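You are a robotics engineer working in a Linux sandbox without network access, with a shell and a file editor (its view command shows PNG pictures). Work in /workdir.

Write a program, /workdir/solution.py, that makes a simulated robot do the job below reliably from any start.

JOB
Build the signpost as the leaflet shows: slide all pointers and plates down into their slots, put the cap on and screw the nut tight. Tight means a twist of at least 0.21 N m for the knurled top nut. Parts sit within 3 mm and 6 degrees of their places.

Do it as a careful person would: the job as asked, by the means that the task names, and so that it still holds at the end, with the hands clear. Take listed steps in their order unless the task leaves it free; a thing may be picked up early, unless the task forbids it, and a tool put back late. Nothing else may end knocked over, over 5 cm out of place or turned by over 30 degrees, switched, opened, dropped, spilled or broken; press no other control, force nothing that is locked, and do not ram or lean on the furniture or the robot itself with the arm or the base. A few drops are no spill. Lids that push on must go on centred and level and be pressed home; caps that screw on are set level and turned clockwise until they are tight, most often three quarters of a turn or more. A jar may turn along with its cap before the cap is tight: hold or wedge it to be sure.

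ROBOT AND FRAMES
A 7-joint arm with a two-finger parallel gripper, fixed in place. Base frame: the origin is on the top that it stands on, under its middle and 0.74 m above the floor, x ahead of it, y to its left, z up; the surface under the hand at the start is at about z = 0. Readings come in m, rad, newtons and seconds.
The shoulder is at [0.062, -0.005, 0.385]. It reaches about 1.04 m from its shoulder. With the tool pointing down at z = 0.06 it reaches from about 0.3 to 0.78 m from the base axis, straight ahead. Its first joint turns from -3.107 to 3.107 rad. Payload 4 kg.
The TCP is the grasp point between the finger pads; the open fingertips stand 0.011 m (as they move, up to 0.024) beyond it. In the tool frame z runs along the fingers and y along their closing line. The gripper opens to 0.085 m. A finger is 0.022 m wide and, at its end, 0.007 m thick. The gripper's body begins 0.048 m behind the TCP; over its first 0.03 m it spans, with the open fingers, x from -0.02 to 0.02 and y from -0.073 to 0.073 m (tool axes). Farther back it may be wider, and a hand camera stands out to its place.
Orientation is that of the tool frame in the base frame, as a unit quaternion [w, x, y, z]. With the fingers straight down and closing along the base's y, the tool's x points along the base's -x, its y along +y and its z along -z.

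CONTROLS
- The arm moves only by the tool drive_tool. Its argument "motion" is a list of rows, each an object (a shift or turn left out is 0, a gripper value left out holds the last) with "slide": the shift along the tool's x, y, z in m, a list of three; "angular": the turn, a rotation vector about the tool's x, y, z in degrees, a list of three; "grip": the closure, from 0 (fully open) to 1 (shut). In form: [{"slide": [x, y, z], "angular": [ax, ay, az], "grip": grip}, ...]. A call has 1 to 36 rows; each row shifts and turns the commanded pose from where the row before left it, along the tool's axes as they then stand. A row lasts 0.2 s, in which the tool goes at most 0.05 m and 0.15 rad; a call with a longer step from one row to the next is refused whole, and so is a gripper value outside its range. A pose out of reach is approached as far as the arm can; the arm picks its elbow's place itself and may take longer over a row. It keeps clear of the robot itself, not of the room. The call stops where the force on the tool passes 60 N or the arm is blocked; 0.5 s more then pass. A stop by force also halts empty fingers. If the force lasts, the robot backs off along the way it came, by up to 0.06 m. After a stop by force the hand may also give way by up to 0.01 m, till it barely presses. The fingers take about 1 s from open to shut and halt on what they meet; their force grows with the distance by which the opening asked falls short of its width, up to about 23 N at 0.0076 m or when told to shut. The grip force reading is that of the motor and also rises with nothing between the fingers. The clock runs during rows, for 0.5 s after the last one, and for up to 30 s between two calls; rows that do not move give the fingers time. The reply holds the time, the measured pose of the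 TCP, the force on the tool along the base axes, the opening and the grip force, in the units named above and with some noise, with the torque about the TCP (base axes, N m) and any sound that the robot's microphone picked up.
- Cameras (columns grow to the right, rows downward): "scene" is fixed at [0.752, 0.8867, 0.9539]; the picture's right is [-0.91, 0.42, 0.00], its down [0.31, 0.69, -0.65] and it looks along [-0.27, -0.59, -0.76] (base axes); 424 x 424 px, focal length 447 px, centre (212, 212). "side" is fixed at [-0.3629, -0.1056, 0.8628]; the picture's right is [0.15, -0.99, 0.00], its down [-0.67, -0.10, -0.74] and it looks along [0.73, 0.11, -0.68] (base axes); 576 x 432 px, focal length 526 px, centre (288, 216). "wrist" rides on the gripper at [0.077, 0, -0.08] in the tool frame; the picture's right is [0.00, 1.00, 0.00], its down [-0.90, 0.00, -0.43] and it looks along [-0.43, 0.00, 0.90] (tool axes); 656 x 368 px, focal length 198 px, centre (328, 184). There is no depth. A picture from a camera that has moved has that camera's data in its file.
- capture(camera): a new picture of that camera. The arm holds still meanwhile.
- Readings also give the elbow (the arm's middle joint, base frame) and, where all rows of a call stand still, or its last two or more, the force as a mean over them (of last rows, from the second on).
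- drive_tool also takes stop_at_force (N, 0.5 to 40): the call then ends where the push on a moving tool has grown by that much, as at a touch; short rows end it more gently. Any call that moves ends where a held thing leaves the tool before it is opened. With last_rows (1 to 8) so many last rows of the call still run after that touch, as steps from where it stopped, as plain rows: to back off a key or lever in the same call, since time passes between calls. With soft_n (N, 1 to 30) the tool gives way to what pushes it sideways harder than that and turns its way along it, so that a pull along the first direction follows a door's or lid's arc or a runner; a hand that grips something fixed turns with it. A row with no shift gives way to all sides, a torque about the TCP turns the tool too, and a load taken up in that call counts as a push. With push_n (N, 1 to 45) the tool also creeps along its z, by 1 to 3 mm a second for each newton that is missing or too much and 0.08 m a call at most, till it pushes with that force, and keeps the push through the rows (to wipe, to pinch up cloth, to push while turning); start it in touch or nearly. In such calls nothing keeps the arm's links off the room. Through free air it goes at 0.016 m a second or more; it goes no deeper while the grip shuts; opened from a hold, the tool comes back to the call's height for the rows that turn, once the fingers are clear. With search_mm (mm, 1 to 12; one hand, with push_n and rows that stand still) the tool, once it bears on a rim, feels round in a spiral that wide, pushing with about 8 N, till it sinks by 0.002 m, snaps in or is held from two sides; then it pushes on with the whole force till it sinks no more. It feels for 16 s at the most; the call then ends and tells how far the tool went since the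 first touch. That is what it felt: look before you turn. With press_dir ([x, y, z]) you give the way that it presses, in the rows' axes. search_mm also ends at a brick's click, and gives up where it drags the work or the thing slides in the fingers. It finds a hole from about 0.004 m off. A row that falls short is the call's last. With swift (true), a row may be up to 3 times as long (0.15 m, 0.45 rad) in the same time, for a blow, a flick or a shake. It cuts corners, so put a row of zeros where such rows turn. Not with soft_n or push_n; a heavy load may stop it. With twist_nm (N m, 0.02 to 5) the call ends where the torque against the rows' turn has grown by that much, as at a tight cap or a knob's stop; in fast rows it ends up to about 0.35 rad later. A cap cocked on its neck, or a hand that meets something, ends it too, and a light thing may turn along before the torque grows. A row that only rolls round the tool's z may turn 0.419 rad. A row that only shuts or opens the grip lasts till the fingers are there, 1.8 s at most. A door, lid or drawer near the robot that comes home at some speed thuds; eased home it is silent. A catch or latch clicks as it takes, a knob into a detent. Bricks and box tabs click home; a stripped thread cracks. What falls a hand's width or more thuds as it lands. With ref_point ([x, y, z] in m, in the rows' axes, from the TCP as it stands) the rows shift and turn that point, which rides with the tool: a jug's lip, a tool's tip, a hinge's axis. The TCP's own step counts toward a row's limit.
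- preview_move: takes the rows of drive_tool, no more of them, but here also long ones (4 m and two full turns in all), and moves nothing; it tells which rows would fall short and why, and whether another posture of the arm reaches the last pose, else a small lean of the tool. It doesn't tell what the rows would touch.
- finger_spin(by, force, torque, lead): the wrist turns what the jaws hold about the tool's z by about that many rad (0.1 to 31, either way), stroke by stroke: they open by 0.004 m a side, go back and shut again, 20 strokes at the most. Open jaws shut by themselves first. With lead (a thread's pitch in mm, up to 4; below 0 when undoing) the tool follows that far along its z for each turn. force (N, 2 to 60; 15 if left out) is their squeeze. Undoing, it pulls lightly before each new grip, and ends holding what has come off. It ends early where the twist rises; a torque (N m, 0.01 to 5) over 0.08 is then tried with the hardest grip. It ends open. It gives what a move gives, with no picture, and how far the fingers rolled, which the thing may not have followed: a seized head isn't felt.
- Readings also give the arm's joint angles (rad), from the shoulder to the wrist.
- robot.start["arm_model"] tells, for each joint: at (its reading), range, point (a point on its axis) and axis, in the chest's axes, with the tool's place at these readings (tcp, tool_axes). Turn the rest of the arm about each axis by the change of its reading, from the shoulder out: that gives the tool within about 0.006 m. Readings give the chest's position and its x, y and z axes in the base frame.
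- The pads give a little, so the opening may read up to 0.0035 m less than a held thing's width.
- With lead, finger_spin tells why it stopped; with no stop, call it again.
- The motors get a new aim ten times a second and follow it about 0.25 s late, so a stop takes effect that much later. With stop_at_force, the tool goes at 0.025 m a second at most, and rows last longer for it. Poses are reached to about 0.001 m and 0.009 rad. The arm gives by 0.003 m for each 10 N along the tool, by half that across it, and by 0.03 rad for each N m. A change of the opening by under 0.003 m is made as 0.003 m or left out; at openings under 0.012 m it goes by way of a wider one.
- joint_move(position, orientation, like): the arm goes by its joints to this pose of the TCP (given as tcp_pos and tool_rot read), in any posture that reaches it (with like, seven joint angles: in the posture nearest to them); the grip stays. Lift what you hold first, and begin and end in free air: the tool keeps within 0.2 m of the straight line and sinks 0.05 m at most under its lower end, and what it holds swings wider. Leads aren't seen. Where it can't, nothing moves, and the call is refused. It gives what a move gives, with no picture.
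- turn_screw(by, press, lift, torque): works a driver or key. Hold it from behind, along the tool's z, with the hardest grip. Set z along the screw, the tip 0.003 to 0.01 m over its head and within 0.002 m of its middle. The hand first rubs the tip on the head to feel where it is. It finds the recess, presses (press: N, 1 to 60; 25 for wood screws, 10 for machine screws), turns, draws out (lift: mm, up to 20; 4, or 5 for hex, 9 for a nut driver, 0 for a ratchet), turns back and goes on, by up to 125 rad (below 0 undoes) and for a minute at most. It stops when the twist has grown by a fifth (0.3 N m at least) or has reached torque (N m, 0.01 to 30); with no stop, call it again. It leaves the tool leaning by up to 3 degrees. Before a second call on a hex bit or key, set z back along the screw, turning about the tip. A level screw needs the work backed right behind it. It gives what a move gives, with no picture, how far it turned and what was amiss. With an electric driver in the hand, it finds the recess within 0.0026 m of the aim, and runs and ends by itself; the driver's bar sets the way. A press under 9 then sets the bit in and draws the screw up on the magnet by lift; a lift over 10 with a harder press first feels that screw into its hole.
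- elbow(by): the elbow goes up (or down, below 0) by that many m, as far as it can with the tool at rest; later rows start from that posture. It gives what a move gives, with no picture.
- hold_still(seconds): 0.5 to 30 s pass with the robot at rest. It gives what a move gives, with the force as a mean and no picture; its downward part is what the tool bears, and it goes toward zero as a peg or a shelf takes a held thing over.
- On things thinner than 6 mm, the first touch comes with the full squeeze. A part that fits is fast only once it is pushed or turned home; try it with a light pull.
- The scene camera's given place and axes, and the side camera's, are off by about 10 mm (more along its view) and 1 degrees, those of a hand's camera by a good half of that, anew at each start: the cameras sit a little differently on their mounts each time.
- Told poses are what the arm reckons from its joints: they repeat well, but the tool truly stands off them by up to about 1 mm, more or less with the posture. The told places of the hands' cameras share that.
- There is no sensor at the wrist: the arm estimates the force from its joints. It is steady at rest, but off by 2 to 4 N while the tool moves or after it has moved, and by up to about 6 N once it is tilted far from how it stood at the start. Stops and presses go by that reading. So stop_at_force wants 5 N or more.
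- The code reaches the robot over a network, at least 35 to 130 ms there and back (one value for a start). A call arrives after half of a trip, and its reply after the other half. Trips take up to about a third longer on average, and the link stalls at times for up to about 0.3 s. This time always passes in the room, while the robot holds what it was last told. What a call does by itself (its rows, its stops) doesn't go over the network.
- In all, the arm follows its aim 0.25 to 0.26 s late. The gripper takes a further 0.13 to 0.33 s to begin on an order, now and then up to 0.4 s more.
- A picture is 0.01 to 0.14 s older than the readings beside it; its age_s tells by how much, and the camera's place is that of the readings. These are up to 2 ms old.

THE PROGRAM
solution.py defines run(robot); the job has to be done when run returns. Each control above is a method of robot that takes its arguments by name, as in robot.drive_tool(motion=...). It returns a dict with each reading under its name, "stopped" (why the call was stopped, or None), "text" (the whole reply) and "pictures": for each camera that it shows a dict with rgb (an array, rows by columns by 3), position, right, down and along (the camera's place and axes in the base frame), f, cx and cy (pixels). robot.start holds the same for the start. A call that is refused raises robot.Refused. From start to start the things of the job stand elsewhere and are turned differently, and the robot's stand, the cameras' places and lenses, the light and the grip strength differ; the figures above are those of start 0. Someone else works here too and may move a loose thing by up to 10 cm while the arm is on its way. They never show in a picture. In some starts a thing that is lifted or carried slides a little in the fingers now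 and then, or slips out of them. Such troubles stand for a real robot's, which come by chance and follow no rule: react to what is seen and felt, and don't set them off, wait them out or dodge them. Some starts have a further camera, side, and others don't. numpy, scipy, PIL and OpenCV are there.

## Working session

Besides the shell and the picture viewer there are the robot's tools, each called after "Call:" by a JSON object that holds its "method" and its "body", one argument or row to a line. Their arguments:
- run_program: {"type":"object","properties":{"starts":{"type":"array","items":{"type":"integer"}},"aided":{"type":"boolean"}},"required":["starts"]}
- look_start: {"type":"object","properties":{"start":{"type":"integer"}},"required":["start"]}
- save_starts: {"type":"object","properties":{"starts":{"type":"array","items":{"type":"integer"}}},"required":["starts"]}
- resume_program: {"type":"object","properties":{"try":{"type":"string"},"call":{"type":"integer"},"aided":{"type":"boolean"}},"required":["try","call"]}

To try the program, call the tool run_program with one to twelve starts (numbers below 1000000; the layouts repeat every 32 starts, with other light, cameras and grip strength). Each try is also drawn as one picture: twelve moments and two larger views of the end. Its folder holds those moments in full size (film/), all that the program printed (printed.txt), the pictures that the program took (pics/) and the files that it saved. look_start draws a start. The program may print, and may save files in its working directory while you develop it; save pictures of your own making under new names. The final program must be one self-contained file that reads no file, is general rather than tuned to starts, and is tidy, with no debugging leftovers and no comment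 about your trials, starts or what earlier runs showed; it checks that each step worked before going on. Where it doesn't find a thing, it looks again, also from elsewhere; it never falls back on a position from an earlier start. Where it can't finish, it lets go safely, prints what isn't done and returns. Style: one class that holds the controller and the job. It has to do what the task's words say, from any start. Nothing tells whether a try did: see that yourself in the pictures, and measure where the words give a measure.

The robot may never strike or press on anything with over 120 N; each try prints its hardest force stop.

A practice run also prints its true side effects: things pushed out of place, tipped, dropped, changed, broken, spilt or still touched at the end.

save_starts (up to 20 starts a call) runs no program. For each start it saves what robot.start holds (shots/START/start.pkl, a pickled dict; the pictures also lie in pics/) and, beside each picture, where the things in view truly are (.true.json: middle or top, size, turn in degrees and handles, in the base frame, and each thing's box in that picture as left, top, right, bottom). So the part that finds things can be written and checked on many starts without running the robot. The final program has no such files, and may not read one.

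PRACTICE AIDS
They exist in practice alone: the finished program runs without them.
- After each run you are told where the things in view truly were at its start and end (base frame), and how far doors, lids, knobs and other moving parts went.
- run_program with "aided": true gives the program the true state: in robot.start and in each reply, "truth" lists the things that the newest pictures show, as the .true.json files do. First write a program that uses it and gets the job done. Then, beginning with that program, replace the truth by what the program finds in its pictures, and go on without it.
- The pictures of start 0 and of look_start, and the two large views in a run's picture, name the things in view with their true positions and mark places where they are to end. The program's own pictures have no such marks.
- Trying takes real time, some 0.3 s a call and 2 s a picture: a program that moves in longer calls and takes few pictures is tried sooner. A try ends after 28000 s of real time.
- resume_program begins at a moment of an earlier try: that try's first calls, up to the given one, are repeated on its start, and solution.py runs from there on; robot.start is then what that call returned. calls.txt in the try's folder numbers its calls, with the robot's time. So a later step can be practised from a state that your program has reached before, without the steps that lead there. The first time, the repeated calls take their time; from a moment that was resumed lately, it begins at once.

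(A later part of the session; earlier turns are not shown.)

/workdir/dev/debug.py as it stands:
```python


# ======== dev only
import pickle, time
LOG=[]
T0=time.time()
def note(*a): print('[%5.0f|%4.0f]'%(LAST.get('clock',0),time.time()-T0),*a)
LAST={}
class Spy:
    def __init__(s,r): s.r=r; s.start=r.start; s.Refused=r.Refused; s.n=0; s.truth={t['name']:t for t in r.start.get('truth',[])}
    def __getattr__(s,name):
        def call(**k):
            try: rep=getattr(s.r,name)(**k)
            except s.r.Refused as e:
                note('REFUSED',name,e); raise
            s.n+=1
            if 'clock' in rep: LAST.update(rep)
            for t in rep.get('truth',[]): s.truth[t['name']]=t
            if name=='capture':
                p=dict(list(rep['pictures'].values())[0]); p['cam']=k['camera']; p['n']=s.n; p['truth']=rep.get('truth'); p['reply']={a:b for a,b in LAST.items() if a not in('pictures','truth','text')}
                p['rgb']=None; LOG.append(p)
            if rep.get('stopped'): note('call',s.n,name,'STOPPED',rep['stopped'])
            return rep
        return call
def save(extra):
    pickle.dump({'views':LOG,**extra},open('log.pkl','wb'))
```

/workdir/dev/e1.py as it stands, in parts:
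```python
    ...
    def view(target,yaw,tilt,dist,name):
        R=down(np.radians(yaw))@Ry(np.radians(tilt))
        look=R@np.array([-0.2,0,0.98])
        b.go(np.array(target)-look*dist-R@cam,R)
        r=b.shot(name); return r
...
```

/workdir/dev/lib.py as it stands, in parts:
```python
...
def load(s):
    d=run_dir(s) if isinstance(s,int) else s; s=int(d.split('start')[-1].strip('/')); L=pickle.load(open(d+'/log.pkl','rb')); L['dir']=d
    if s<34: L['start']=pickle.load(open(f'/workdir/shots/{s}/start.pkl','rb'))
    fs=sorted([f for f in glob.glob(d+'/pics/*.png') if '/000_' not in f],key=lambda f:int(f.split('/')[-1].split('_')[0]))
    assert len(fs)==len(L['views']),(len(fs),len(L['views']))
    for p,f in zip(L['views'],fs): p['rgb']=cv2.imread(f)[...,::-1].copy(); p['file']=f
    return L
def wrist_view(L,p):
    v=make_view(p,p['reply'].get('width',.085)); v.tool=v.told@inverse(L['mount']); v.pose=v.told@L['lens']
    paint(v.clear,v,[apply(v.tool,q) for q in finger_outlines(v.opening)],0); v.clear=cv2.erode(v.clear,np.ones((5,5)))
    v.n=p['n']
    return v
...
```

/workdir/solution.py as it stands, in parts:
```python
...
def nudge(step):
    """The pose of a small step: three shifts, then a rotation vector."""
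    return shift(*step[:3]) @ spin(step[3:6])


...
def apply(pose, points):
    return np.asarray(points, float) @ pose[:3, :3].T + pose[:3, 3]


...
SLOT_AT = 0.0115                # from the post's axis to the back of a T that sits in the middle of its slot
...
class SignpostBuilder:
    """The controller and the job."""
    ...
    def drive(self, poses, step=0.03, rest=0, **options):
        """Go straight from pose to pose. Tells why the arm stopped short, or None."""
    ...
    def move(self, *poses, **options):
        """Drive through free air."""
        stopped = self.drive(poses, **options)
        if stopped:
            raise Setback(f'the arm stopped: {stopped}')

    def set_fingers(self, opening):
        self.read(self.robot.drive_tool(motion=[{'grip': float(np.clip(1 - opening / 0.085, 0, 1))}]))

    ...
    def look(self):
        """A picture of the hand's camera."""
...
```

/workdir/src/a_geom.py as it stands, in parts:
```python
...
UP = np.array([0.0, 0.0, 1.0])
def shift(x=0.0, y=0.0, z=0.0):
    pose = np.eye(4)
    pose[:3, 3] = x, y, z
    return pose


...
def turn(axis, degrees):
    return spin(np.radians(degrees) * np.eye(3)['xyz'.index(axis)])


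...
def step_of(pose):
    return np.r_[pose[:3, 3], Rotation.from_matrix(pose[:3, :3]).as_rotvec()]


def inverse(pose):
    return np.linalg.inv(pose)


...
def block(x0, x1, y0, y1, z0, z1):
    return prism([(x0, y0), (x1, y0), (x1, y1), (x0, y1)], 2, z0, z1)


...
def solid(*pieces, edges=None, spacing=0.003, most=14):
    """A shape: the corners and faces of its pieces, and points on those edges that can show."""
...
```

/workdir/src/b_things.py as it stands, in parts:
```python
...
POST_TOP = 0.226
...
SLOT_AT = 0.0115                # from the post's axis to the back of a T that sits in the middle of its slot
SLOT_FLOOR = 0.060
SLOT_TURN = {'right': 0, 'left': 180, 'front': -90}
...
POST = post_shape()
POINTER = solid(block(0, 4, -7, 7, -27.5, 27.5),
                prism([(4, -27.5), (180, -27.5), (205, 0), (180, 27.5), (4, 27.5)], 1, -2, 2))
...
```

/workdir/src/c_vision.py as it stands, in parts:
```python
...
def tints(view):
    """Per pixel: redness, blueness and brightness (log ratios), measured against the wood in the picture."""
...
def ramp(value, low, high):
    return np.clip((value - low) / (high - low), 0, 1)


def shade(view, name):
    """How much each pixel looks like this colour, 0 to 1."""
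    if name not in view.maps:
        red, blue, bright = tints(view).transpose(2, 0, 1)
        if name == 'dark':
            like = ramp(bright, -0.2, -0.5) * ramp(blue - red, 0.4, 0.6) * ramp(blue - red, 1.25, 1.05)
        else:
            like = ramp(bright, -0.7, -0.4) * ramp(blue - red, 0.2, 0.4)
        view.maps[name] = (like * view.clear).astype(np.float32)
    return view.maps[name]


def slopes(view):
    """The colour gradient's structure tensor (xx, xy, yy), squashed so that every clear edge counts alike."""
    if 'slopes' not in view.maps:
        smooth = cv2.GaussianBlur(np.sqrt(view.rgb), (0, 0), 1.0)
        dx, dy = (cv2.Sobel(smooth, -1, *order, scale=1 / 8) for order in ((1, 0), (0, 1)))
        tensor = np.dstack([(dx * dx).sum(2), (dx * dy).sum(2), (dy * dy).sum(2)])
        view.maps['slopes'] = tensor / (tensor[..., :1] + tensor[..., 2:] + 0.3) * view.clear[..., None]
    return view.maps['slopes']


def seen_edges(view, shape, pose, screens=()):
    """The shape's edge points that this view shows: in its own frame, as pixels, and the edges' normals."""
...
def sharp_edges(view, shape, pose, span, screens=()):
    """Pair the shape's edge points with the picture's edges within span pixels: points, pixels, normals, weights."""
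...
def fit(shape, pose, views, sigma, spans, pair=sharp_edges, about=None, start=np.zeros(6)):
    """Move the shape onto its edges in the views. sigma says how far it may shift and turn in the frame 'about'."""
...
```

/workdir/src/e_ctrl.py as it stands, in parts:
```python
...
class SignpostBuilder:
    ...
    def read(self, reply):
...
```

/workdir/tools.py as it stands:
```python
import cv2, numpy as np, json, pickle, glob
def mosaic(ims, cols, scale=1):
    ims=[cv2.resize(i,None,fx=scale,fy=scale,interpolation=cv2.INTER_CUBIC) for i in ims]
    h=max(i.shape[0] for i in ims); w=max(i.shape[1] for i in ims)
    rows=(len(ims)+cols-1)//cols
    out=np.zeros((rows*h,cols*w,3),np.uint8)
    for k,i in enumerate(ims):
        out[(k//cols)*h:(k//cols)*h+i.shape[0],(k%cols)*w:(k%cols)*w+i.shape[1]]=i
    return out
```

View /workdir/tmp/m.png

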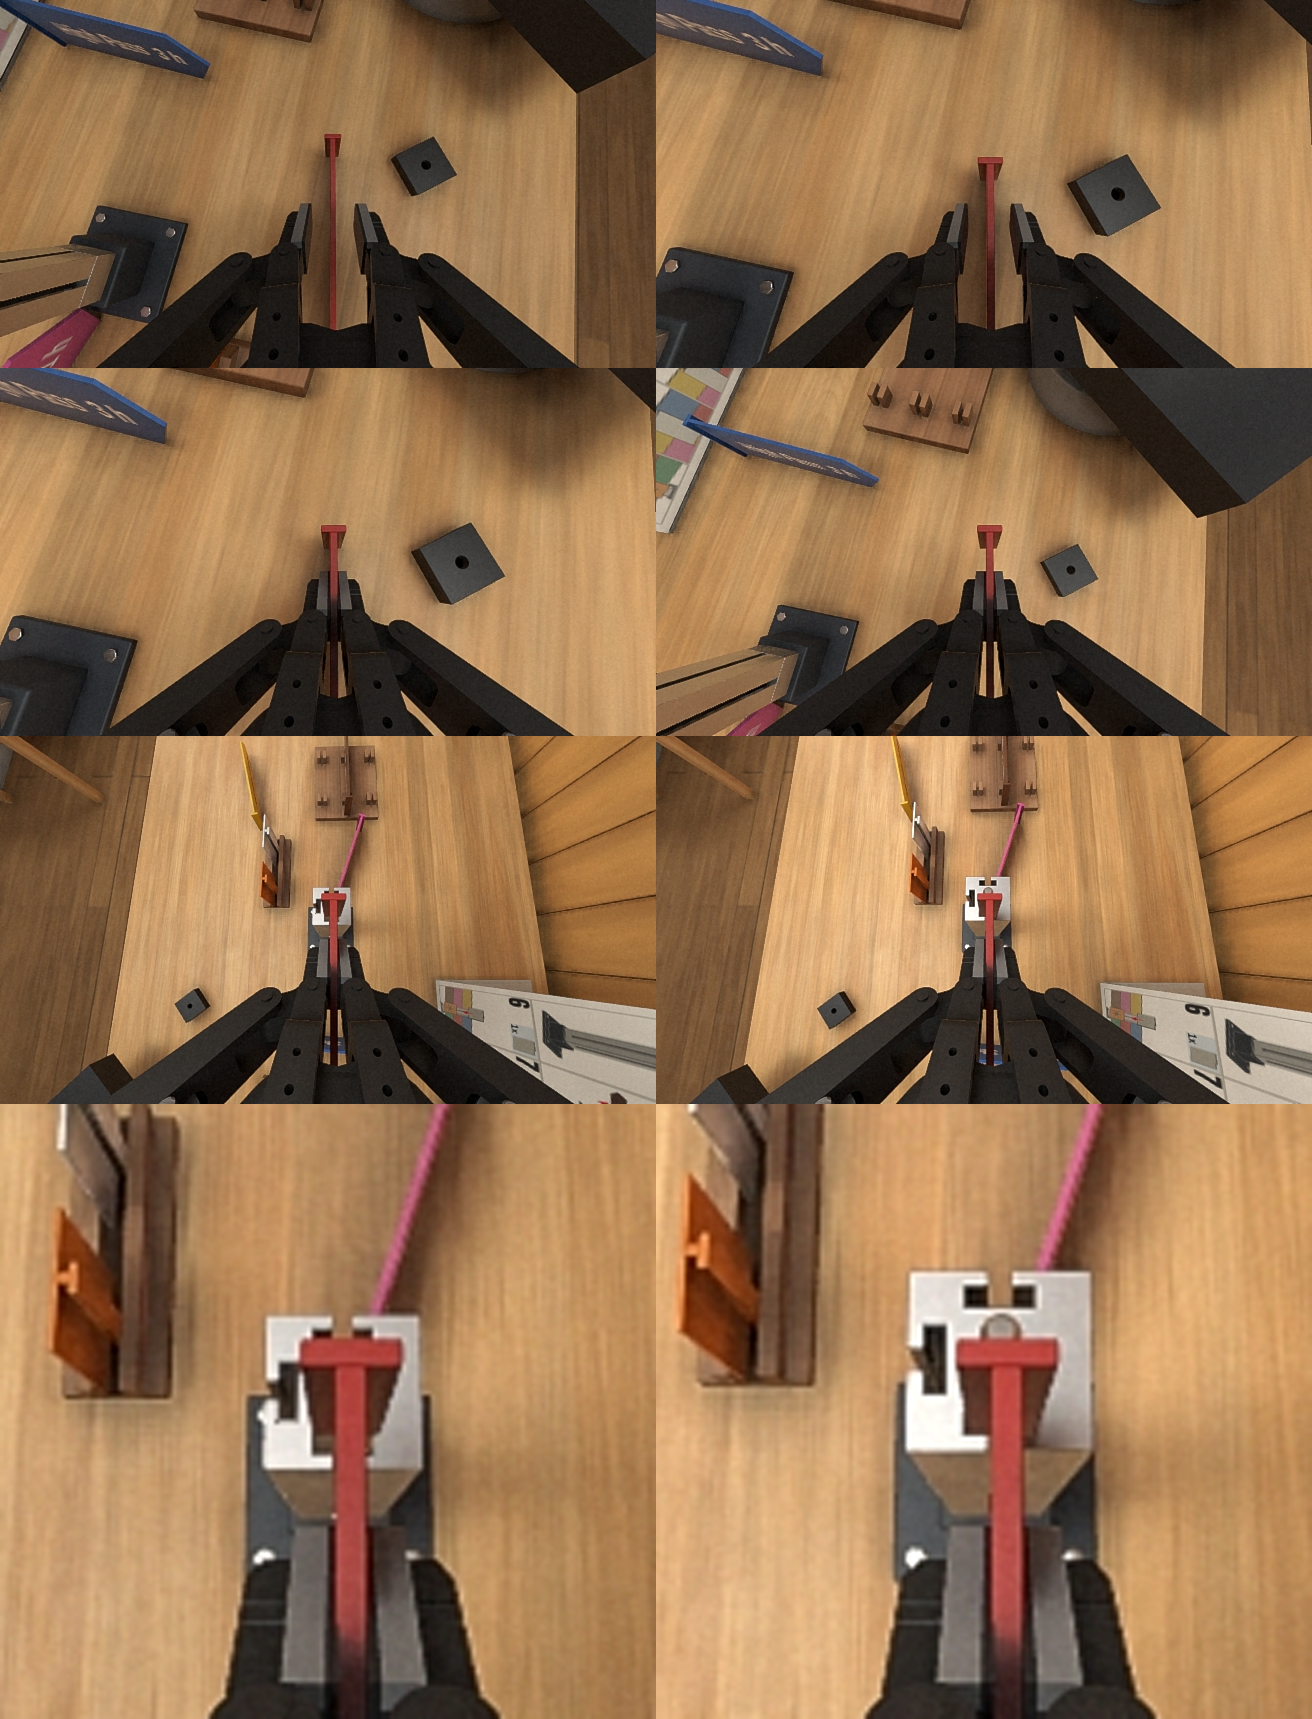

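```bash
cd /workdir; cat >> dev/lib.py <<'E'
def overlay(v,items,box_=None,scale=6):
    im=np.clip(v.rgb[...,::-1],0,255).astype(np.uint8)
    x0,y0,x1,y1=box_ or (0,0,im.shape[1],im.shape[0])
    im=cv2.resize(im[y0:y1,x0:x1],None,fx=scale,fy=scale,interpolation=cv2.INTER_CUBIC)
    for it in items:
        shape,pose=it[:2]; col=it[2] if len(it)>2 else (0,255,0)
        _,px,_=seen_edges(v,shape,pose,it[3] if len(it)>3 else ())
        for p in px: cv2.circle(im,(int(((p[0]-x0+.5)*scale-.5)*16),int(((p[1]-y0+.5)*scale-.5)*16)),16 if scale>1.5 else 8,col,-1,cv2.LINE_AA,4)
    return im
def mm(step): return np.round(np.array(step)*[1e3,1e3,1e3,57.3,57.3,57.3],2)
np.set_printoptions(suppress=True,linewidth=200)
E
cat > tmp/t.py <<'E'
exec(open('dev/lib.py').read())
L=load('runs/011_start0')
V=[wrist_view(L,p) for p in L['views'] if p['cam']=='wrist'][-4:]
g=shift(.045,0,.019)@turn('y',215)
TEE=solid(block(0, 4, -7, 7, -27.5, 27.5),block(4,60,-2,2,-27.5,27.5),spacing=.001,most=10)
ims=[]
for v in V:
    P0=v.tool@inverse(g)
    for sig in ([.003,.001,.003,.02,.05,.02],[.003,.001,.0001,.02,.05,.02],[.003,.001,.0001,.0001,.05,.0001]):
        P=fit(TEE,P0,[v],np.array(sig),(3,2,1.5,1.2,1.2),about=P0@shift(0,0,-.0275))
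        print(v.n,'bottom',mm(step_of(inverse(P0@shift(z=-.0275))@P@shift(z=-.0275))))
    items=[(TEE,P)]
    if v.n>26:
        f=lambda vw,sh,ps,sp:sharp_edges(vw,sh,ps,sp,[(POINTER,P)])
        for sig in([.002,.002,.002,0,0,.01],[.002,.002,0,0,0,0]):
            Q=fit(POST,L['post'],[v],np.array(sig),(2,1.5,1.2,1.2),pair=f,about=L['post']@shift(z=POST_TOP))
            print('  post',mm(step_of(inverse(L['post'])@Q)),'T in post',mm(step_of(inverse(Q)@P@shift(z=-.0275))))
        items.append((POST,Q,(255,0,0),[(POINTER,P)]))
    ims.append(overlay(v,items,(295,130,375,215),8))
cv2.imwrite('tmp/m.png',mosaic(ims,2))
E
python tmp/t.py
```

```text
20 bottom [-1.14 -0.87 -0.69  0.3   0.04  0.09]
20 bottom [-1.01 -0.82 -0.    0.32  0.14  0.07]
20 bottom [-1.03 -1.02 -0.    0.    0.14  0.  ]
22 bottom [-1.22 -0.79 -0.9   0.37  0.1  -0.  ]
22 bottom [-1.05 -0.73 -0.    0.41  0.21 -0.01]
22 bottom [-1.09 -1.02 -0.    0.    0.24 -0.  ]
26 bottom [-1.16 -0.63 -0.96  0.49  0.1  -0.08]
26 bottom [-1.   -0.59 -0.    0.51  0.24 -0.05]
26 bottom [-0.97 -0.82 -0.    0.    0.22 -0.  ]
29 bottom [-1.06 -0.75 -1.21  0.39 -0.12 -0.12]
29 bottom [-0.85 -0.69 -0.    0.45  0.06 -0.14]
29 bottom [-0.84 -1.08 -0.    0.    0.05 -0.  ]
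  post [-0.28  0.57 -0.11  0.    0.   -0.03] T in post [ 12.66   0.48 229.55  -0.03  -0.16  -0.08]
  post [-0.25  0.58 -0.    0.    0.   -0.  ] T in post [ 12.63   0.47 229.44  -0.03  -0.16  -0.11]
```

View /workdir/tmp/m.png

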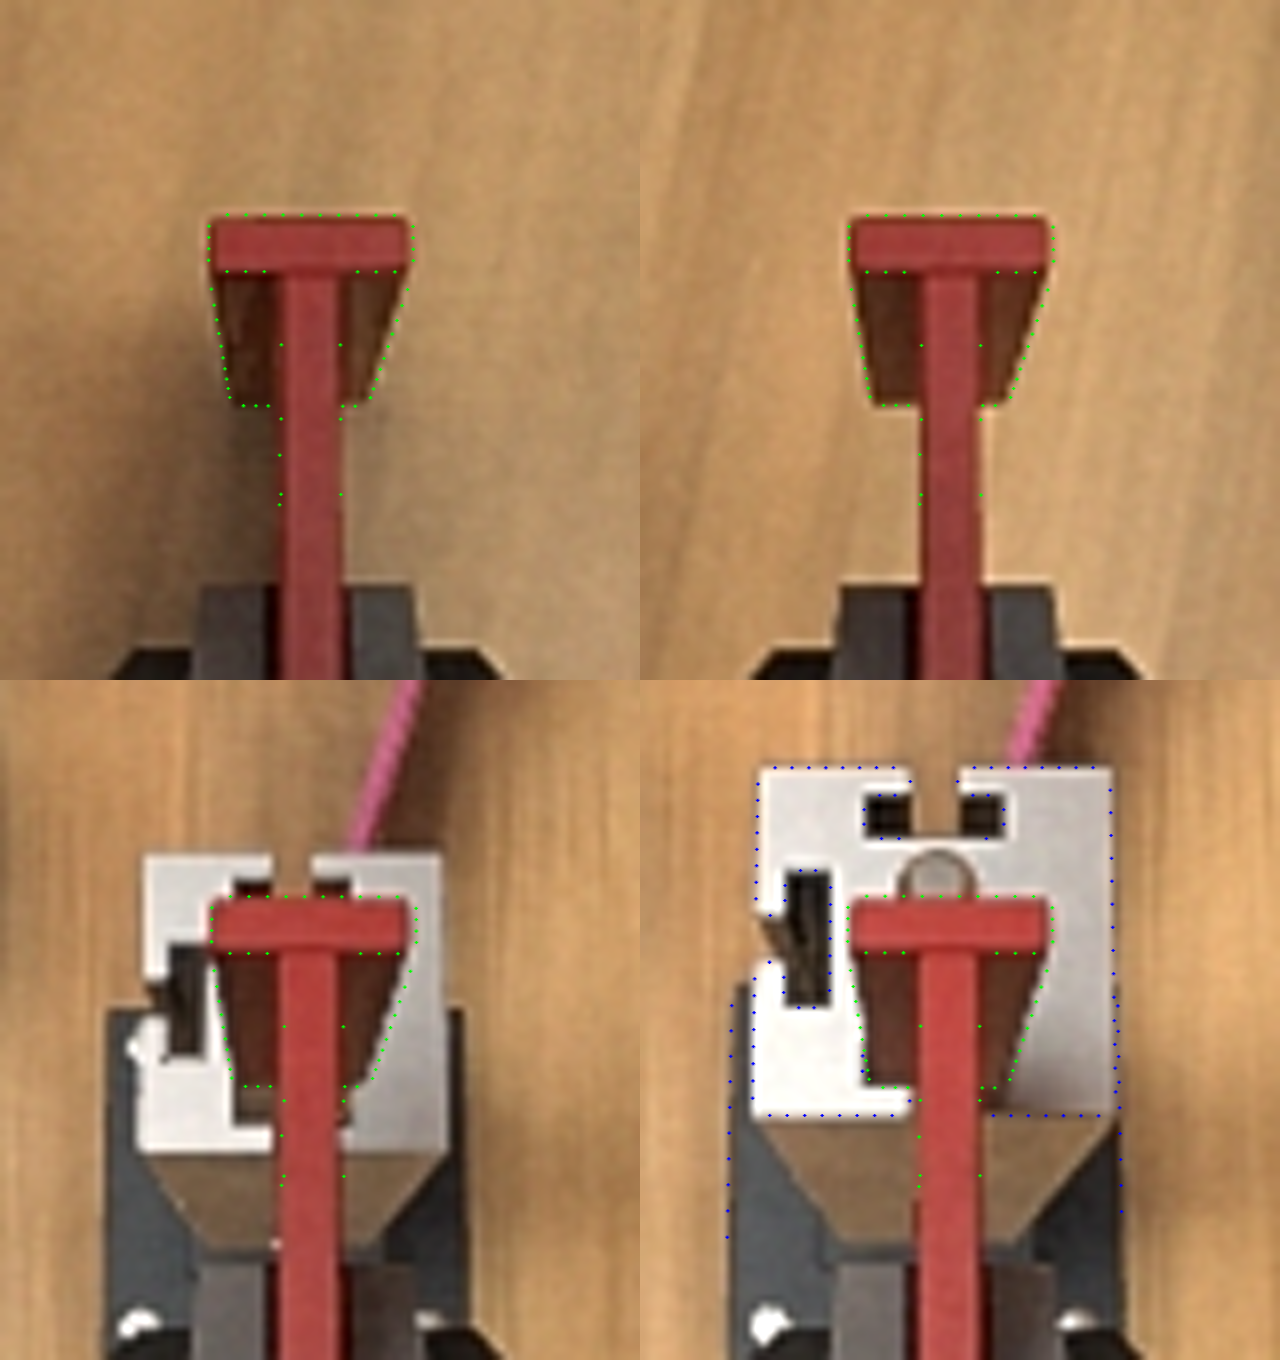

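```bash
cd /workdir; cat > dev/mkres.py <<'E'
import sys,pickle,base64,glob
import numpy as np
def build(script,state):
    src=''.join(open(f).read() for f in sorted(glob.glob('/workdir/src/*.py')))+open('/workdir/dev/debug.py').read()
    src+='\nimport base64\nSTATE=pickle.loads(base64.b64decode(%r))\n'%base64.b64encode(pickle.dumps(state))
    open('/workdir/solution.py','w').write(src+open(script).read())
E
cat > dev/e5.py <<'E'
def show(b,tag):
    r=b.reply
    note(b.robot.n,tag,'tcp',(apply(inverse(b.post),b.tool[:3,3])*1000).round(2),'err',np.round(step_of(inverse(b.post)@b.tool@inverse(b.aim)@b.post)[3:]*57.3,2),np.round(b.post[:3,:3].T@(b.tool[:3,3]-b.aim[:3,3])*1000,2),'F',(b.post[:3,:3].T@b.force).round(1),'w',r['width'])
def mm(step): return np.round(np.array(step)*[1e3,1e3,1e3,57.3,57.3,57.3],2)
np.set_printoptions(suppress=True,linewidth=200)
TEE=solid(block(0, 4, -7, 7, -27.5, 27.5),block(4,60,-2,2,-27.5,27.5),spacing=.001,most=10)
def run(robot):
    robot.start={**STATE['start'],**robot.start}
    spy=Spy(robot); b=SignpostBuilder(spy)
    b.post,b.lens,b.mount=STATE['post'],STATE['lens'],STATE['mount']
    g=shift(.045,0,.019)@turn('y',215); b.in_hand=inverse(g)@nudge([-.00105,-.00075,0,.007,.003,0])
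    def sight(refit=False):
        v=b.look(); P=v.tool@b.in_hand
        if refit:
            P=fit(TEE,P,[v],np.array([.003,.0001,.003,.001,.05,.001]),(3,2,1.5,1.2,1.2),about=v.tool@shift(z=.006)@g.T*[1,1,1,0]+shift(*v.tool[:3,3])*[0,0,0,1] if 0 else P@shift(.045,0,.015))
            print('   slipped',mm(step_of(inverse(v.tool@b.in_hand@shift(.045,0,.015))@P@shift(.045,0,.015))))
        f=lambda vw,sh,ps,sp:sharp_edges(vw,sh,ps,sp,[(POINTER,P)])
        Q=fit(POST,b.post,[v],np.array([.002,.002,0,0,0,0]),(2,1.5,1.2,1.2),pair=f)
        e=step_of(inverse(Q@shift(SLOT_AT,0,POST_TOP))@P@shift(z=-.0275))
        print('   T vs mouth',mm(e),'post',mm(step_of(inverse(b.post)@Q))[:2])
        return e,Q,v
    try:
        for k in range(4):
            e,Q,v=sight()
            goal=Q@shift(SLOT_AT,0,POST_TOP+.0275+.003)@inverse(b.in_hand)
            if np.abs(e[:2]).max()<.00015: break
            b.move(goal@inverse(v.tool)@b.aim,step=.01); show(b,'servo')
        for k in range(8):
            b.drive([shift(z=-.001)@b.aim],step=.01,rest=2); show(b,'down'); sight(True)
        for k in range(3):
            s=b.drive([shift(z=-.02)@b.aim],step=.004,stop_at_force=6); show(b,'down2'); sight()
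            if s: break
        b.set_fingers(.02); show(b,'open'); b.look()
    finally:
        save({'post':b.post,'lens':b.lens,'mount':b.mount,'truth':spy.truth}); note('end')
E
python - <<'E'
exec(open('dev/lib.py').read()); exec(open('dev/mkres.py').read())
L=load('runs/011_start0'); st={k:v for k,v in L['start'].items() if k!='pictures'}
build('dev/e5.py',{'start':st,'post':L['post'],'lens':L['lens'],'mount':L['mount']})
E
```

```text
(no output)
```

Call:
{"method": "resume_program", "body": {
  "try": "011_start0",
  "call": 28
}}

```text
start 0: the program ran to its end; ended at 74 s after 32 calls; force stops 0; side effects: none; picture: runs/012_start0/film.png
truly, at the start (base frame, m): yellow pointer middle [0.629, 0.472, 0.028], turned 58.0 degrees; pink pointer middle [0.64, 0.182, 0.028], turned -153.0 degrees; brown pointer middle [0.802, 0.343, 0.04], turned 46.0 degrees; blue pointer middle [0.414, -0.085, 0.028], turned 130.0 degrees; red pointer middle [0.348, 0.219, 0.028], turned 56.0 degrees; green pointer middle [0.19, -0.236, 0.028], turned 133.0 degrees; snowflake plate middle [0.497, 0.251, 0.051], turned 135.0 degrees; house name plate middle [0.56, 0.315, 0.051], turned 135.0 degrees; post cap middle [0.222, 0.2, 0.008], turned -7.0 degrees; knurled top nut middle [0.306, -0.249, 0.013], turned -120.0 degrees
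truly, at the end (base frame, m): yellow pointer middle [0.629, 0.472, 0.028], turned 58.0 degrees; pink pointer middle [0.64, 0.182, 0.028], turned -153.0 degrees; brown pointer middle [0.802, 0.343, 0.04], turned 46.0 degrees; blue pointer middle [0.414, -0.085, 0.028], turned 130.0 degrees; red pointer middle [0.443, 0.032, 0.077], turned -135.0 degrees; green pointer middle [0.19, -0.236, 0.028], turned 133.0 degrees; snowflake plate middle [0.497, 0.251, 0.051], turned 135.0 degrees; house name plate middle [0.56, 0.315, 0.051], turned 135.0 degrees; post cap middle [0.222, 0.2, 0.008], turned -7.0 degrees; knurled top nut middle [0.306, -0.249, 0.013], turned -120.0 degrees; plate stand middle [0.529, 0.283, 0.013], turned -135.0 degrees; pointer stand middle [0.212, -0.11, 0.014], turned -138.0 degrees; leaflet middle [0.52, -0.325, 0.133], turned -135.0 degrees
.06 -0.01 -0.68  0.   -1.18  0.  ]
   T vs mouth [ 0.5  -0.45  0.77 -0.1  -1.17 -0.15] post [-0.28  0.39]
[   60|  63] 11 down tcp [ 55.23  -0.92 274.1 ] err [ 0.06 -0.12  0.06] [ 0.06 -0.68  0.45] F [-0.9  1.1 -0.5] w 0.004
   slipped [-0.09 -0.01 -0.72  0.   -1.22  0.  ]
   T vs mouth [ 0.53 -0.4  -0.59 -0.08 -1.18 -0.15] post [-0.4   0.54]
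[   61|  65] 13 down tcp [ 55.23  -0.78 273.2 ] err [ 0.13 -0.15 -0.07] [ 0.06 -0.54  0.55] F [-1.1  1.3  0. ] w 0.004
   slipped [-0.09 -0.01 -0.75  0.   -1.05  0.  ]
   T vs mouth [ 0.34 -0.26 -1.39 -0.09 -1.01 -0.17] post [-0.32  0.08]
[   63|  67] 15 down tcp [ 56.01  -0.57 271.7 ] err [ 0.17 -0.05 -0.08] [ 0.84 -0.33  0.05] F [-1.6  1.7 -0.4] w 0.004
   slipped [-0.17 -0.02 -0.76 -0.    0.01  0.  ]
   T vs mouth [ 0.26  0.05 -2.07 -0.05  0.04 -0.18] post [-0.45  0.24]
[   64|  69] 17 down tcp [ 55.73  -0.57 271.4 ] err [ 0.13 -0.15 -0.07] [ 0.56 -0.33  0.75] F [-1.6  1.6 -0.2] w 0.004
   slipped [-0.16 -0.02 -0.86 -0.   -0.12  0.  ]
   T vs mouth [ 0.06  0.03 -2.67 -0.08 -0.08 -0.15] post [-0.4   0.24]
[   65|  71] 19 down tcp [ 55.45  -0.43 270.  ] err [ 0.13 -0.15 -0.07] [ 0.28 -0.19  0.35] F [-1.  1.  0.] w 0.004
   slipped [-0.15 -0.02 -0.62 -0.   -0.18  0.  ]
   T vs mouth [ 0.07  0.11 -3.89 -0.1  -0.16 -0.15] post [-0.46  0.38]
[   66|  73] 21 down tcp [ 55.37  -0.5  268.9 ] err [ 0.06 -0.12  0.06] [ 0.21 -0.26  0.25] F [-0.9 -0.1 -0.4] w 0.004
   slipped [-0.16 -0.01 -0.61  0.    0.    0.  ]
   T vs mouth [-0.19  0.11 -4.74 -0.08  0.03 -0.14] post [-0.2  0.3]
[   67|  75] 23 down tcp [ 55.3   -0.29 267.6 ] err [ 0.06 -0.12  0.06] [ 0.14 -0.05 -0.05] F [-1.5  0.2  0. ] w 0.004
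   slipped [-0.17 -0.01 -0.77  0.    0.23  0.  ]
   T vs mouth [-0.49  0.09 -5.9  -0.08  0.28 -0.16] post [-0.51  0.38]
[   69|  78] 25 down2 tcp [ 54.95  -0.64 247.5 ] err [ 0.17 -0.05 -0.08] [-0.22 -0.4  -0.15] F [-1.1  1.4  0.3] w 0.004
   T vs mouth [ -0.4   -0.04 -25.54  -0.06  -0.01  -0.19] post [-0.3  0.4]
[   71|  81] 27 down2 tcp [ 55.45  -0.57 228.4 ] err [ 0.17 -0.05 -0.08] [ 0.28 -0.33  0.75] F [-1.1  1.8 -0.6] w 0.004
   T vs mouth [  0.14  -0.04 -44.75  -0.04  -0.02  -0.23] post [-0.25  0.46]
[   73|  84] 29 down2 tcp [ 55.8   -0.92 209.  ] err [ 0.31  0.01 -0.13] [ 0.63 -0.68  1.35] F [-0.6  2.3  0.7] w 0.004
   T vs mouth [  0.37   0.04 -63.88   0.14   0.13  -0.33] post [-0.39  0.29]
[   74|  86] 31 open tcp [ 55.51  -1.21 208.4 ] err [ 0.15 -0.    0.19] [ 0.35 -0.97  0.75] F [-1.5  0.8  1.9] w 0.0199
[   74|  86] end
```

```bash
cd /workdir; head -24 runs/012_start0/printed.txt; cat runs/012_start0/calls.txt | tail -5
```

```text
   T vs mouth [ 0.8   0.97  3.35  0.38 -0.02 -0.1 ] post [-0.12  0.33]
[   55|  55] 2 servo tcp [ 55.51  -1.35 276.6 ] err [-0.05 -0.12 -0.12] [-0.14 -1.04  0.46] F [-0.6  1.9 -0.7] w 0.004
   T vs mouth [ 0.04 -0.71  3.7  -0.08 -0.12 -0.1 ] post [-0.22  0.46]
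[   56|  56] 4 servo tcp [ 56.01   0.7  275.2 ] err [ 0.3  -0.22  0.29] [ 0.3   0.29 -0.14] F [-1.2  1.2 -1.7] w 0.004
   T vs mouth [0.59 1.12 1.78 0.4  0.04 0.4 ] post [-0.07  0.41]
[   57|  58] 6 servo tcp [ 55.37  -0.92 277.  ] err [ 0.24 -0.19  0.07] [ 0.3  -0.25  0.4 ] F [-0.1  0.5 -0.6] w 0.004
   T vs mouth [-0.11 -0.41  3.98 -0.11  0.03 -0.14] post [-0.27  0.33]
[   58|  59] 8 servo tcp [ 55.3   -0.85 275.7 ] err [ 0.06 -0.12  0.06] [ 0.13 -0.61  0.05] F [-0.3  0.4 -0.7] w 0.004
[   59|  61] 9 down tcp [ 55.23  -0.92 275.4 ] err [ 0.06 -0.12  0.06] [ 0.06 -0.68  0.75] F [-0.3  0.4 -0.6] w 0.004
   slipped [-0.06 -0.01 -0.68  0.   -1.18  0.  ]
   T vs mouth [ 0.5  -0.45  0.77 -0.1  -1.17 -0.15] post [-0.28  0.39]
[   60|  63] 11 down tcp [ 55.23  -0.92 274.1 ] err [ 0.06 -0.12  0.06] [ 0.06 -0.68  0.45] F [-0.9  1.1 -0.5] w 0.004
   slipped [-0.09 -0.01 -0.72  0.   -1.22  0.  ]
   T vs mouth [ 0.53 -0.4  -0.59 -0.08 -1.18 -0.15] post [-0.4   0.54]
[   61|  65] 13 down tcp [ 55.23  -0.78 273.2 ] err [ 0.13 -0.15 -0.07] [ 0.06 -0.54  0.55] F [-1.1  1.3  0. ] w 0.004
   slipped [-0.09 -0.01 -0.75  0.   -1.05  0.  ]
   T vs mouth [ 0.34 -0.26 -1.39 -0.09 -1.01 -0.17] post [-0.32  0.08]
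[   63|  67] 15 down tcp [ 56.01  -0.57 271.7 ] err [ 0.17 -0.05 -0.08] [ 0.84 -0.33  0.05] F [-1.6  1.7 -0.4] w 0.004
   slipped [-0.17 -0.02 -0.76 -0.    0.01  0.  ]
   T vs mouth [ 0.26  0.05 -2.07 -0.05  0.04 -0.18] post [-0.45  0.24]
[   64|  69] 17 down tcp [ 55.73  -0.57 271.4 ] err [ 0.13 -0.15 -0.07] [ 0.56 -0.33  0.75] F [-1.6  1.6 -0.2] w 0.004
   slipped [-0.16 -0.02 -0.86 -0.   -0.12  0.  ]
   T vs mouth [ 0.06  0.03 -2.67 -0.08 -0.08 -0.15] post [-0.4   0.24]
[   65|  71] 19 down tcp [ 55.45  -0.43 270.  ] err [ 0.13 -0.15 -0.07] [ 0.28 -0.19  0.35] F [-1.  1.  0.] w 0.004
56 71.0 s capture
57 72.8 s drive_tool
58 72.8 s capture
59 74.0 s drive_tool
60 74.0 s capture
```

```bash
cd /workdir; sed -i 's/^SLOT_FLOOR = 0.060/SLOT_FLOOR = 0.050/' src/b_things.py; python - <<'E'
s=open('dev/e5.py').read()
a=s.index("        for k in range(4):"); z=s.index("    finally:")
s=s[:a]+'''        e,Q,v=sight()
        goal=Q@shift(SLOT_AT+.0015,.0015,POST_TOP+.0275+.002)@inverse(b.in_hand)
        b.move(goal,step=.01); show(b,'servo'); sight()
        for k in range(7):
            b.drive([shift(z=-.001)@b.aim],step=.01,rest=2); show(b,'down'); sight(True)
        b.move(shift(z=.007)@b.aim,step=.01); show(b,'up'); sight(True)
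        s=b.drive([shift(z=-.01)@b.aim],step=.001,stop_at_force=5); show(b,'touch'); sight(True)
        down=(b.aim[:3,:3].T@-UP).tolist()
        r=b.read(spy.drive_tool(motion=[{}]*3,push_n=5,search_mm=4,press_dir=down)); print(r['text']); show(b,'search'); sight(True)
'''+s[z:]
open('dev/e6.py','w').write(s)
exec(open('dev/lib.py').read()); exec(open('dev/mkres.py').read())
L=load('runs/011_start0'); st={k:v for k,v in L['start'].items() if k!='pictures'}
build('dev/e6.py',{'start':st,'post':L['post'],'lens':L['lens'],'mount':L['mount']})
E
```

```text
(no output)
```

Call:
{"method": "resume_program", "body": {
  "try": "011_start0",
  "call": 28
}}

```text
start 0: the program ran to its end; ended at 81 s after 23 calls; force stops 0; side effects: sign red is still touched; picture: runs/013_start0/film.png
truly, at the start (base frame, m): yellow pointer middle [0.629, 0.472, 0.028], turned 58.0 degrees; pink pointer middle [0.64, 0.182, 0.028], turned -153.0 degrees; brown pointer middle [0.802, 0.343, 0.04], turned 46.0 degrees; blue pointer middle [0.414, -0.085, 0.028], turned 130.0 degrees; red pointer middle [0.348, 0.219, 0.028], turned 56.0 degrees; green pointer middle [0.19, -0.236, 0.028], turned 133.0 degrees; snowflake plate middle [0.497, 0.251, 0.051], turned 135.0 degrees; house name plate middle [0.56, 0.315, 0.051], turned 135.0 degrees; post cap middle [0.222, 0.2, 0.008], turned -7.0 degrees; knurled top nut middle [0.306, -0.249, 0.013], turned -120.0 degrees
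truly, at the end (base frame, m): yellow pointer middle [0.629, 0.472, 0.028], turned 58.0 degrees; pink pointer middle [0.64, 0.182, 0.028], turned -153.0 degrees; brown pointer middle [0.802, 0.343, 0.04], turned 46.0 degrees; blue pointer middle [0.414, -0.085, 0.028], turned 130.0 degrees; red pointer middle [0.444, 0.025, 0.216], turned -134.0 degrees; green pointer middle [0.19, -0.236, 0.028], turned 133.0 degrees; snowflake plate middle [0.497, 0.251, 0.051], turned 135.0 degrees; house name plate middle [0.56, 0.315, 0.051], turned 135.0 degrees; post cap middle [0.222, 0.2, 0.008], turned -7.0 degrees; knurled top nut middle [0.306, -0.249, 0.013], turned -120.0 degrees; plate stand middle [0.529, 0.283, 0.013], turned -135.0 degrees; pointer stand middle [0.212, -0.11, 0.014], turned -138.0 degrees; leaflet middle [0.52, -0.325, 0.133], turned -135.0 degrees
 0.58  0.  ]
   T vs mouth [ 2.86  2.98  0.26 -0.02  0.88 -0.01] post [-0.36  0.35]
[   62|  14] 12 down tcp [ 59.55   2.68 272.3 ] err [-0.02  0.37 -0.09] [ 0.68 -0.03  2.67] F [ 1.3 -0.4  6. ] w 0.004
   slipped [ 0.41 -0.02 -0.78  0.    1.03  0.  ]
   T vs mouth [ 3.46  3.09 -0.77 -0.02  1.31 -0.  ] post [-0.25  0.28]
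[   63|  16] 14 down tcp [ 60.12   2.53 271.  ] err [-0.03  0.26  0.03] [ 1.25 -0.17  2.37] F [ 1.7 -0.1  6.2] w 0.004
   slipped [-0.14 -0.01 -0.04 -0.    1.16  0.  ]
   T vs mouth [ 3.57  3.15 -0.74 -0.03  1.4  -0.07] post [-0.25  0.47]
[   64|  18] 16 down tcp [ 60.26   2.82 270.1 ] err [-0.03  0.26  0.03] [1.39 0.11 2.47] F [1.8 0.3 6.9] w 0.004
   slipped [-0.05 -0.01 -0.01  0.    1.28  0.  ]
   T vs mouth [ 3.68  3.31 -1.72 -0.01  1.5  -0.08] post [-0.32  0.51]
[   65|  19] 18 up tcp [ 59.06   2.18 275.  ] err [-0.06 -0.12 -0.01] [ 0.18 -0.53  0.37] F [-1.1  0.5  0. ] w 0.004
   slipped [ 0.04 -0.01  0.11 -0.   -0.13  0.  ]
   T vs mouth [ 3.94  2.62  1.89 -0.03 -0.29 -0.05] post [-0.2   0.36]
[   67|  23] call 20 drive_tool STOPPED stopped in row 9: the force on the tool changed by as much as was asked; the commanded pose now lies on the row's line, as far along as the tool got
[   67|  23] 20 touch tcp [ 58.85   2.54 270.4 ] err [ 0. -0.  0.] [0. 0. 0.] F [-1.1  0.6  2.2] w 0.004
   slipped [-0.83 -0.01  0.28 -0.   -0.29  0.  ]
   T vs mouth [ 3.    3.04 -2.7  -0.03 -0.32 -0.05] post [-0.35  0.49]
[   81|  43] call 22 drive_tool STOPPED stopped in row 3: it sank and bears again, or is held from two sides; the commanded pose is now the measured one
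clock: 81.4
tcp_pos: [0.4811, 0.063, 0.259]
tool_rot: [-0.123, 0.874, 0.371, 0.288]
force: [0.5, -0.3, 0.9]
mean force: [0.2, -0.42, 4.16]
ft_torque: [-0.07, -0.02, 0.15]
width: 0.004
gripper_force: 19.8
joint angles: [0.417, 0.442, 0.86, 2.29, -1.421, 0.916, 2.304]
elbow: [0.2318, 0.0681, 0.763]
joints allow a turn about the tool's z of: [5.411, -0.698]
the tool went since the first touch: [-0.0022, -0.0061, -0.011]
chest position: [0.0, -0.0002, 0.3848]
chest axes: [[1.0, 0.0, 0.0], [0.0, 1.0, 0.0], [0.0, 0.0, 1.0]]
stopped in row 3: it sank and bears again, or is held from two sides; the commanded pose is now the measured one
[   81|  43] 22 search tcp [ 64.58   5.42 259.  ] err [0.34 1.7  0.92] [  5.73   2.89 -11.4 ] F [-0.1  0.6  0.9] w 0.004
   slipped [ 0.28 -0.    0.24  0.   -1.59  0.  ]
   T vs mouth [  9.43   5.47 -13.81   0.3    0.04   0.85] post [-0.52  0.25]
[   81|  44] end
```

```bash
cd /workdir; head -18 runs/013_start0/printed.txt
```

```text
   T vs mouth [ 0.81  0.98  3.35  0.38 -0.02 -0.1 ] post [-0.12  0.32]
[   55|   3] 2 servo tcp [ 59.2    2.32 275.4 ] err [ 0.05 -0.05 -0.15] [ 0.33 -0.38  0.77] F [-0.5  1.5 -0.3] w 0.004
   T vs mouth [ 3.61  2.8   2.52 -0.07 -0.08 -0.06] post [-0.35  0.5 ]
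[   57|   5] 4 down tcp [ 58.63   2.32 274.  ] err [-0.02 -0.02 -0.02] [-0.24 -0.38  0.37] F [-0.5  0.4 -0.2] w 0.004
   slipped [-0.05 -0.02 -0.65 -0.   -0.08  0.  ]
   T vs mouth [ 3.4   2.69  0.08 -0.04 -0.21 -0.03] post [-0.29  0.23]
[   58|   7] 6 down tcp [ 58.35   2.47 273.7 ] err [ 0.04  0.23 -0.11] [-0.52 -0.24  1.07] F [-1.2  1.1  2. ] w 0.004
   slipped [-0.02 -0.02 -0.73  0.   -0.01  0.  ]
   T vs mouth [ 2.89  2.92  0.2   0.01  0.15 -0.05] post [-0.3   0.28]
[   59|   9] 8 down tcp [ 58.7    2.39 273.3 ] err [-0.06  0.27 -0.07] [-0.17 -0.31  1.67] F [-0.5  0.1  3.8] w 0.004
   slipped [-0.04 -0.02 -0.54  0.   -0.34  0.01]
   T vs mouth [ 3.53  2.96 -0.15 -0.03 -0.14 -0.03] post [-0.39  0.28]
[   60|  11] 10 down tcp [ 58.85   2.39 273.1 ] err [-0.02  0.37 -0.09] [-0.03 -0.31  2.47] F [ 0.5 -0.4  5.1] w 0.004
   slipped [-0.07 -0.02 -0.61 -0.    0.58  0.  ]
   T vs mouth [ 2.86  2.98  0.26 -0.02  0.88 -0.01] post [-0.36  0.35]
[   62|  14] 12 down tcp [ 59.55   2.68 272.3 ] err [-0.02  0.37 -0.09] [ 0.68 -0.03  2.67] F [ 1.3 -0.4  6. ] w 0.004
   slipped [ 0.41 -0.02 -0.78  0.    1.03  0.  ]
   T vs mouth [ 3.46  3.09 -0.77 -0.02  1.31 -0.  ] post [-0.25  0.28]
```

```bash
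cd /workdir; python - <<'E'
s=open('src/c_vision.py').read()
a=s.index("def shade(view, name):"); z=s.index("def slopes(view):")
s=s[:a]+'''# Colours, as tests on a pixel's redness r, blueness b and brightness v.
COLOURS = {
    'green': lambda r, b, v: ramp(r + 0.4 * b, -0.15, -0.3) * ramp(b, 0.3, 0.15) * ramp(r, -0.1, -0.22),
    'blue': lambda r, b, v: ramp(b - r, 0.55, 0.85) * ramp(b, 0.35, 0.5) * ramp(r, 0.05, -0.1),
    'pink': lambda r, b, v: ramp(r, 0.08, 0.25) * ramp(b - 0.25 * r, 0.15, 0.3),
    'red': lambda r, b, v: ramp(r + 0.5 * b, 0.2, 0.38) * ramp(b - 0.25 * r, 0.22, 0.1) * ramp(b, -0.5, -0.35),
    'yellow': lambda r, b, v: ramp(b, -0.25, -0.5) * ramp(r + 0.3 * b, 0.08, -0.02) * ramp(r, -0.25, -0.15),
    'orange': lambda r, b, v: ramp(b, -0.22, -0.45) * ramp(r + 0.25 * b, 0.1, 0.2) * ramp(r + 0.5 * b, 0.5, 0.35),
    'brown': lambda r, b, v: (ramp(r - 0.5 * b, 0.12, 0.26) * ramp(r, 0.5, 0.38) * ramp(b, -0.5, -0.35)
                              * ramp(r + 0.5 * b, 0.32, 0.22) * ramp(v, -0.45, -0.8)),
    'black': lambda r, b, v: ramp(v, -0.3, -0.55) * ramp(b - r, 0.15, 0.35) * ramp(b, 0.52, 0.42) * ramp(b, 0.05, 0.15),
    'white': lambda r, b, v: ramp(v, -0.75, -0.45) * ramp(b - r, 0.1, 0.25) * ramp(b - r, 0.8, 0.65) * ramp(r, 0.1, 0),
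    'walnut': lambda r, b, v: (ramp(v, -0.2, -0.4) * ramp(r + 0.7 * b, 0.02, 0.08) * ramp(r + 0.7 * b, 0.3, 0.2)
                               * ramp(r, -0.05, 0.02)),
    'dark': lambda r, b, v: ramp(v, -0.2, -0.5) * ramp(b - r, 0.4, 0.6) * ramp(b - r, 1.25, 1.05),
    'grey': lambda r, b, v: ramp(v, -0.7, -0.4) * ramp(b - r, 0.2, 0.4)}


def shade(view, name):
    """How much each pixel looks like this colour, 0 to 1."""
    if name not in view.maps:
        view.maps[name] = (COLOURS[name](*tints(view).transpose(2, 0, 1)) * view.clear).astype(np.float32)
    return view.maps[name]


'''+s[z:]
open('src/c_vision.py','w').write(s)
E
cat > tmp/t.py <<'E'
exec(open('dev/lib.py').read())
C={'walnut':(90,90,90),'green':(0,200,0),'brown':(40,90,170),'red':(0,0,255),'pink':(255,0,255),'blue':(255,0,0),'yellow':(0,255,255),'orange':(0,150,255),'white':(255,255,255),'black':(160,160,0)}
ims=[]
for s,k in eval(sys.argv[1]):
    L=load(s); v=wrist_view(L,L['views'][k])
    im=np.zeros(v.rgb.shape)
    for c,col in C.items():
        a=shade(v,c)[...,None]; im=im*(1-a)+a*col
    ims+=[v.rgb[:260,:,::-1].astype(np.uint8),im[:260].astype(np.uint8)]
cv2.imwrite('tmp/m.png',mosaic(ims,2))
E
python tmp/t.py "[(0,7),(3,7),(6,8),(14,7),(19,6),(25,12),(28,8)]"
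```

```text
(no output)
```

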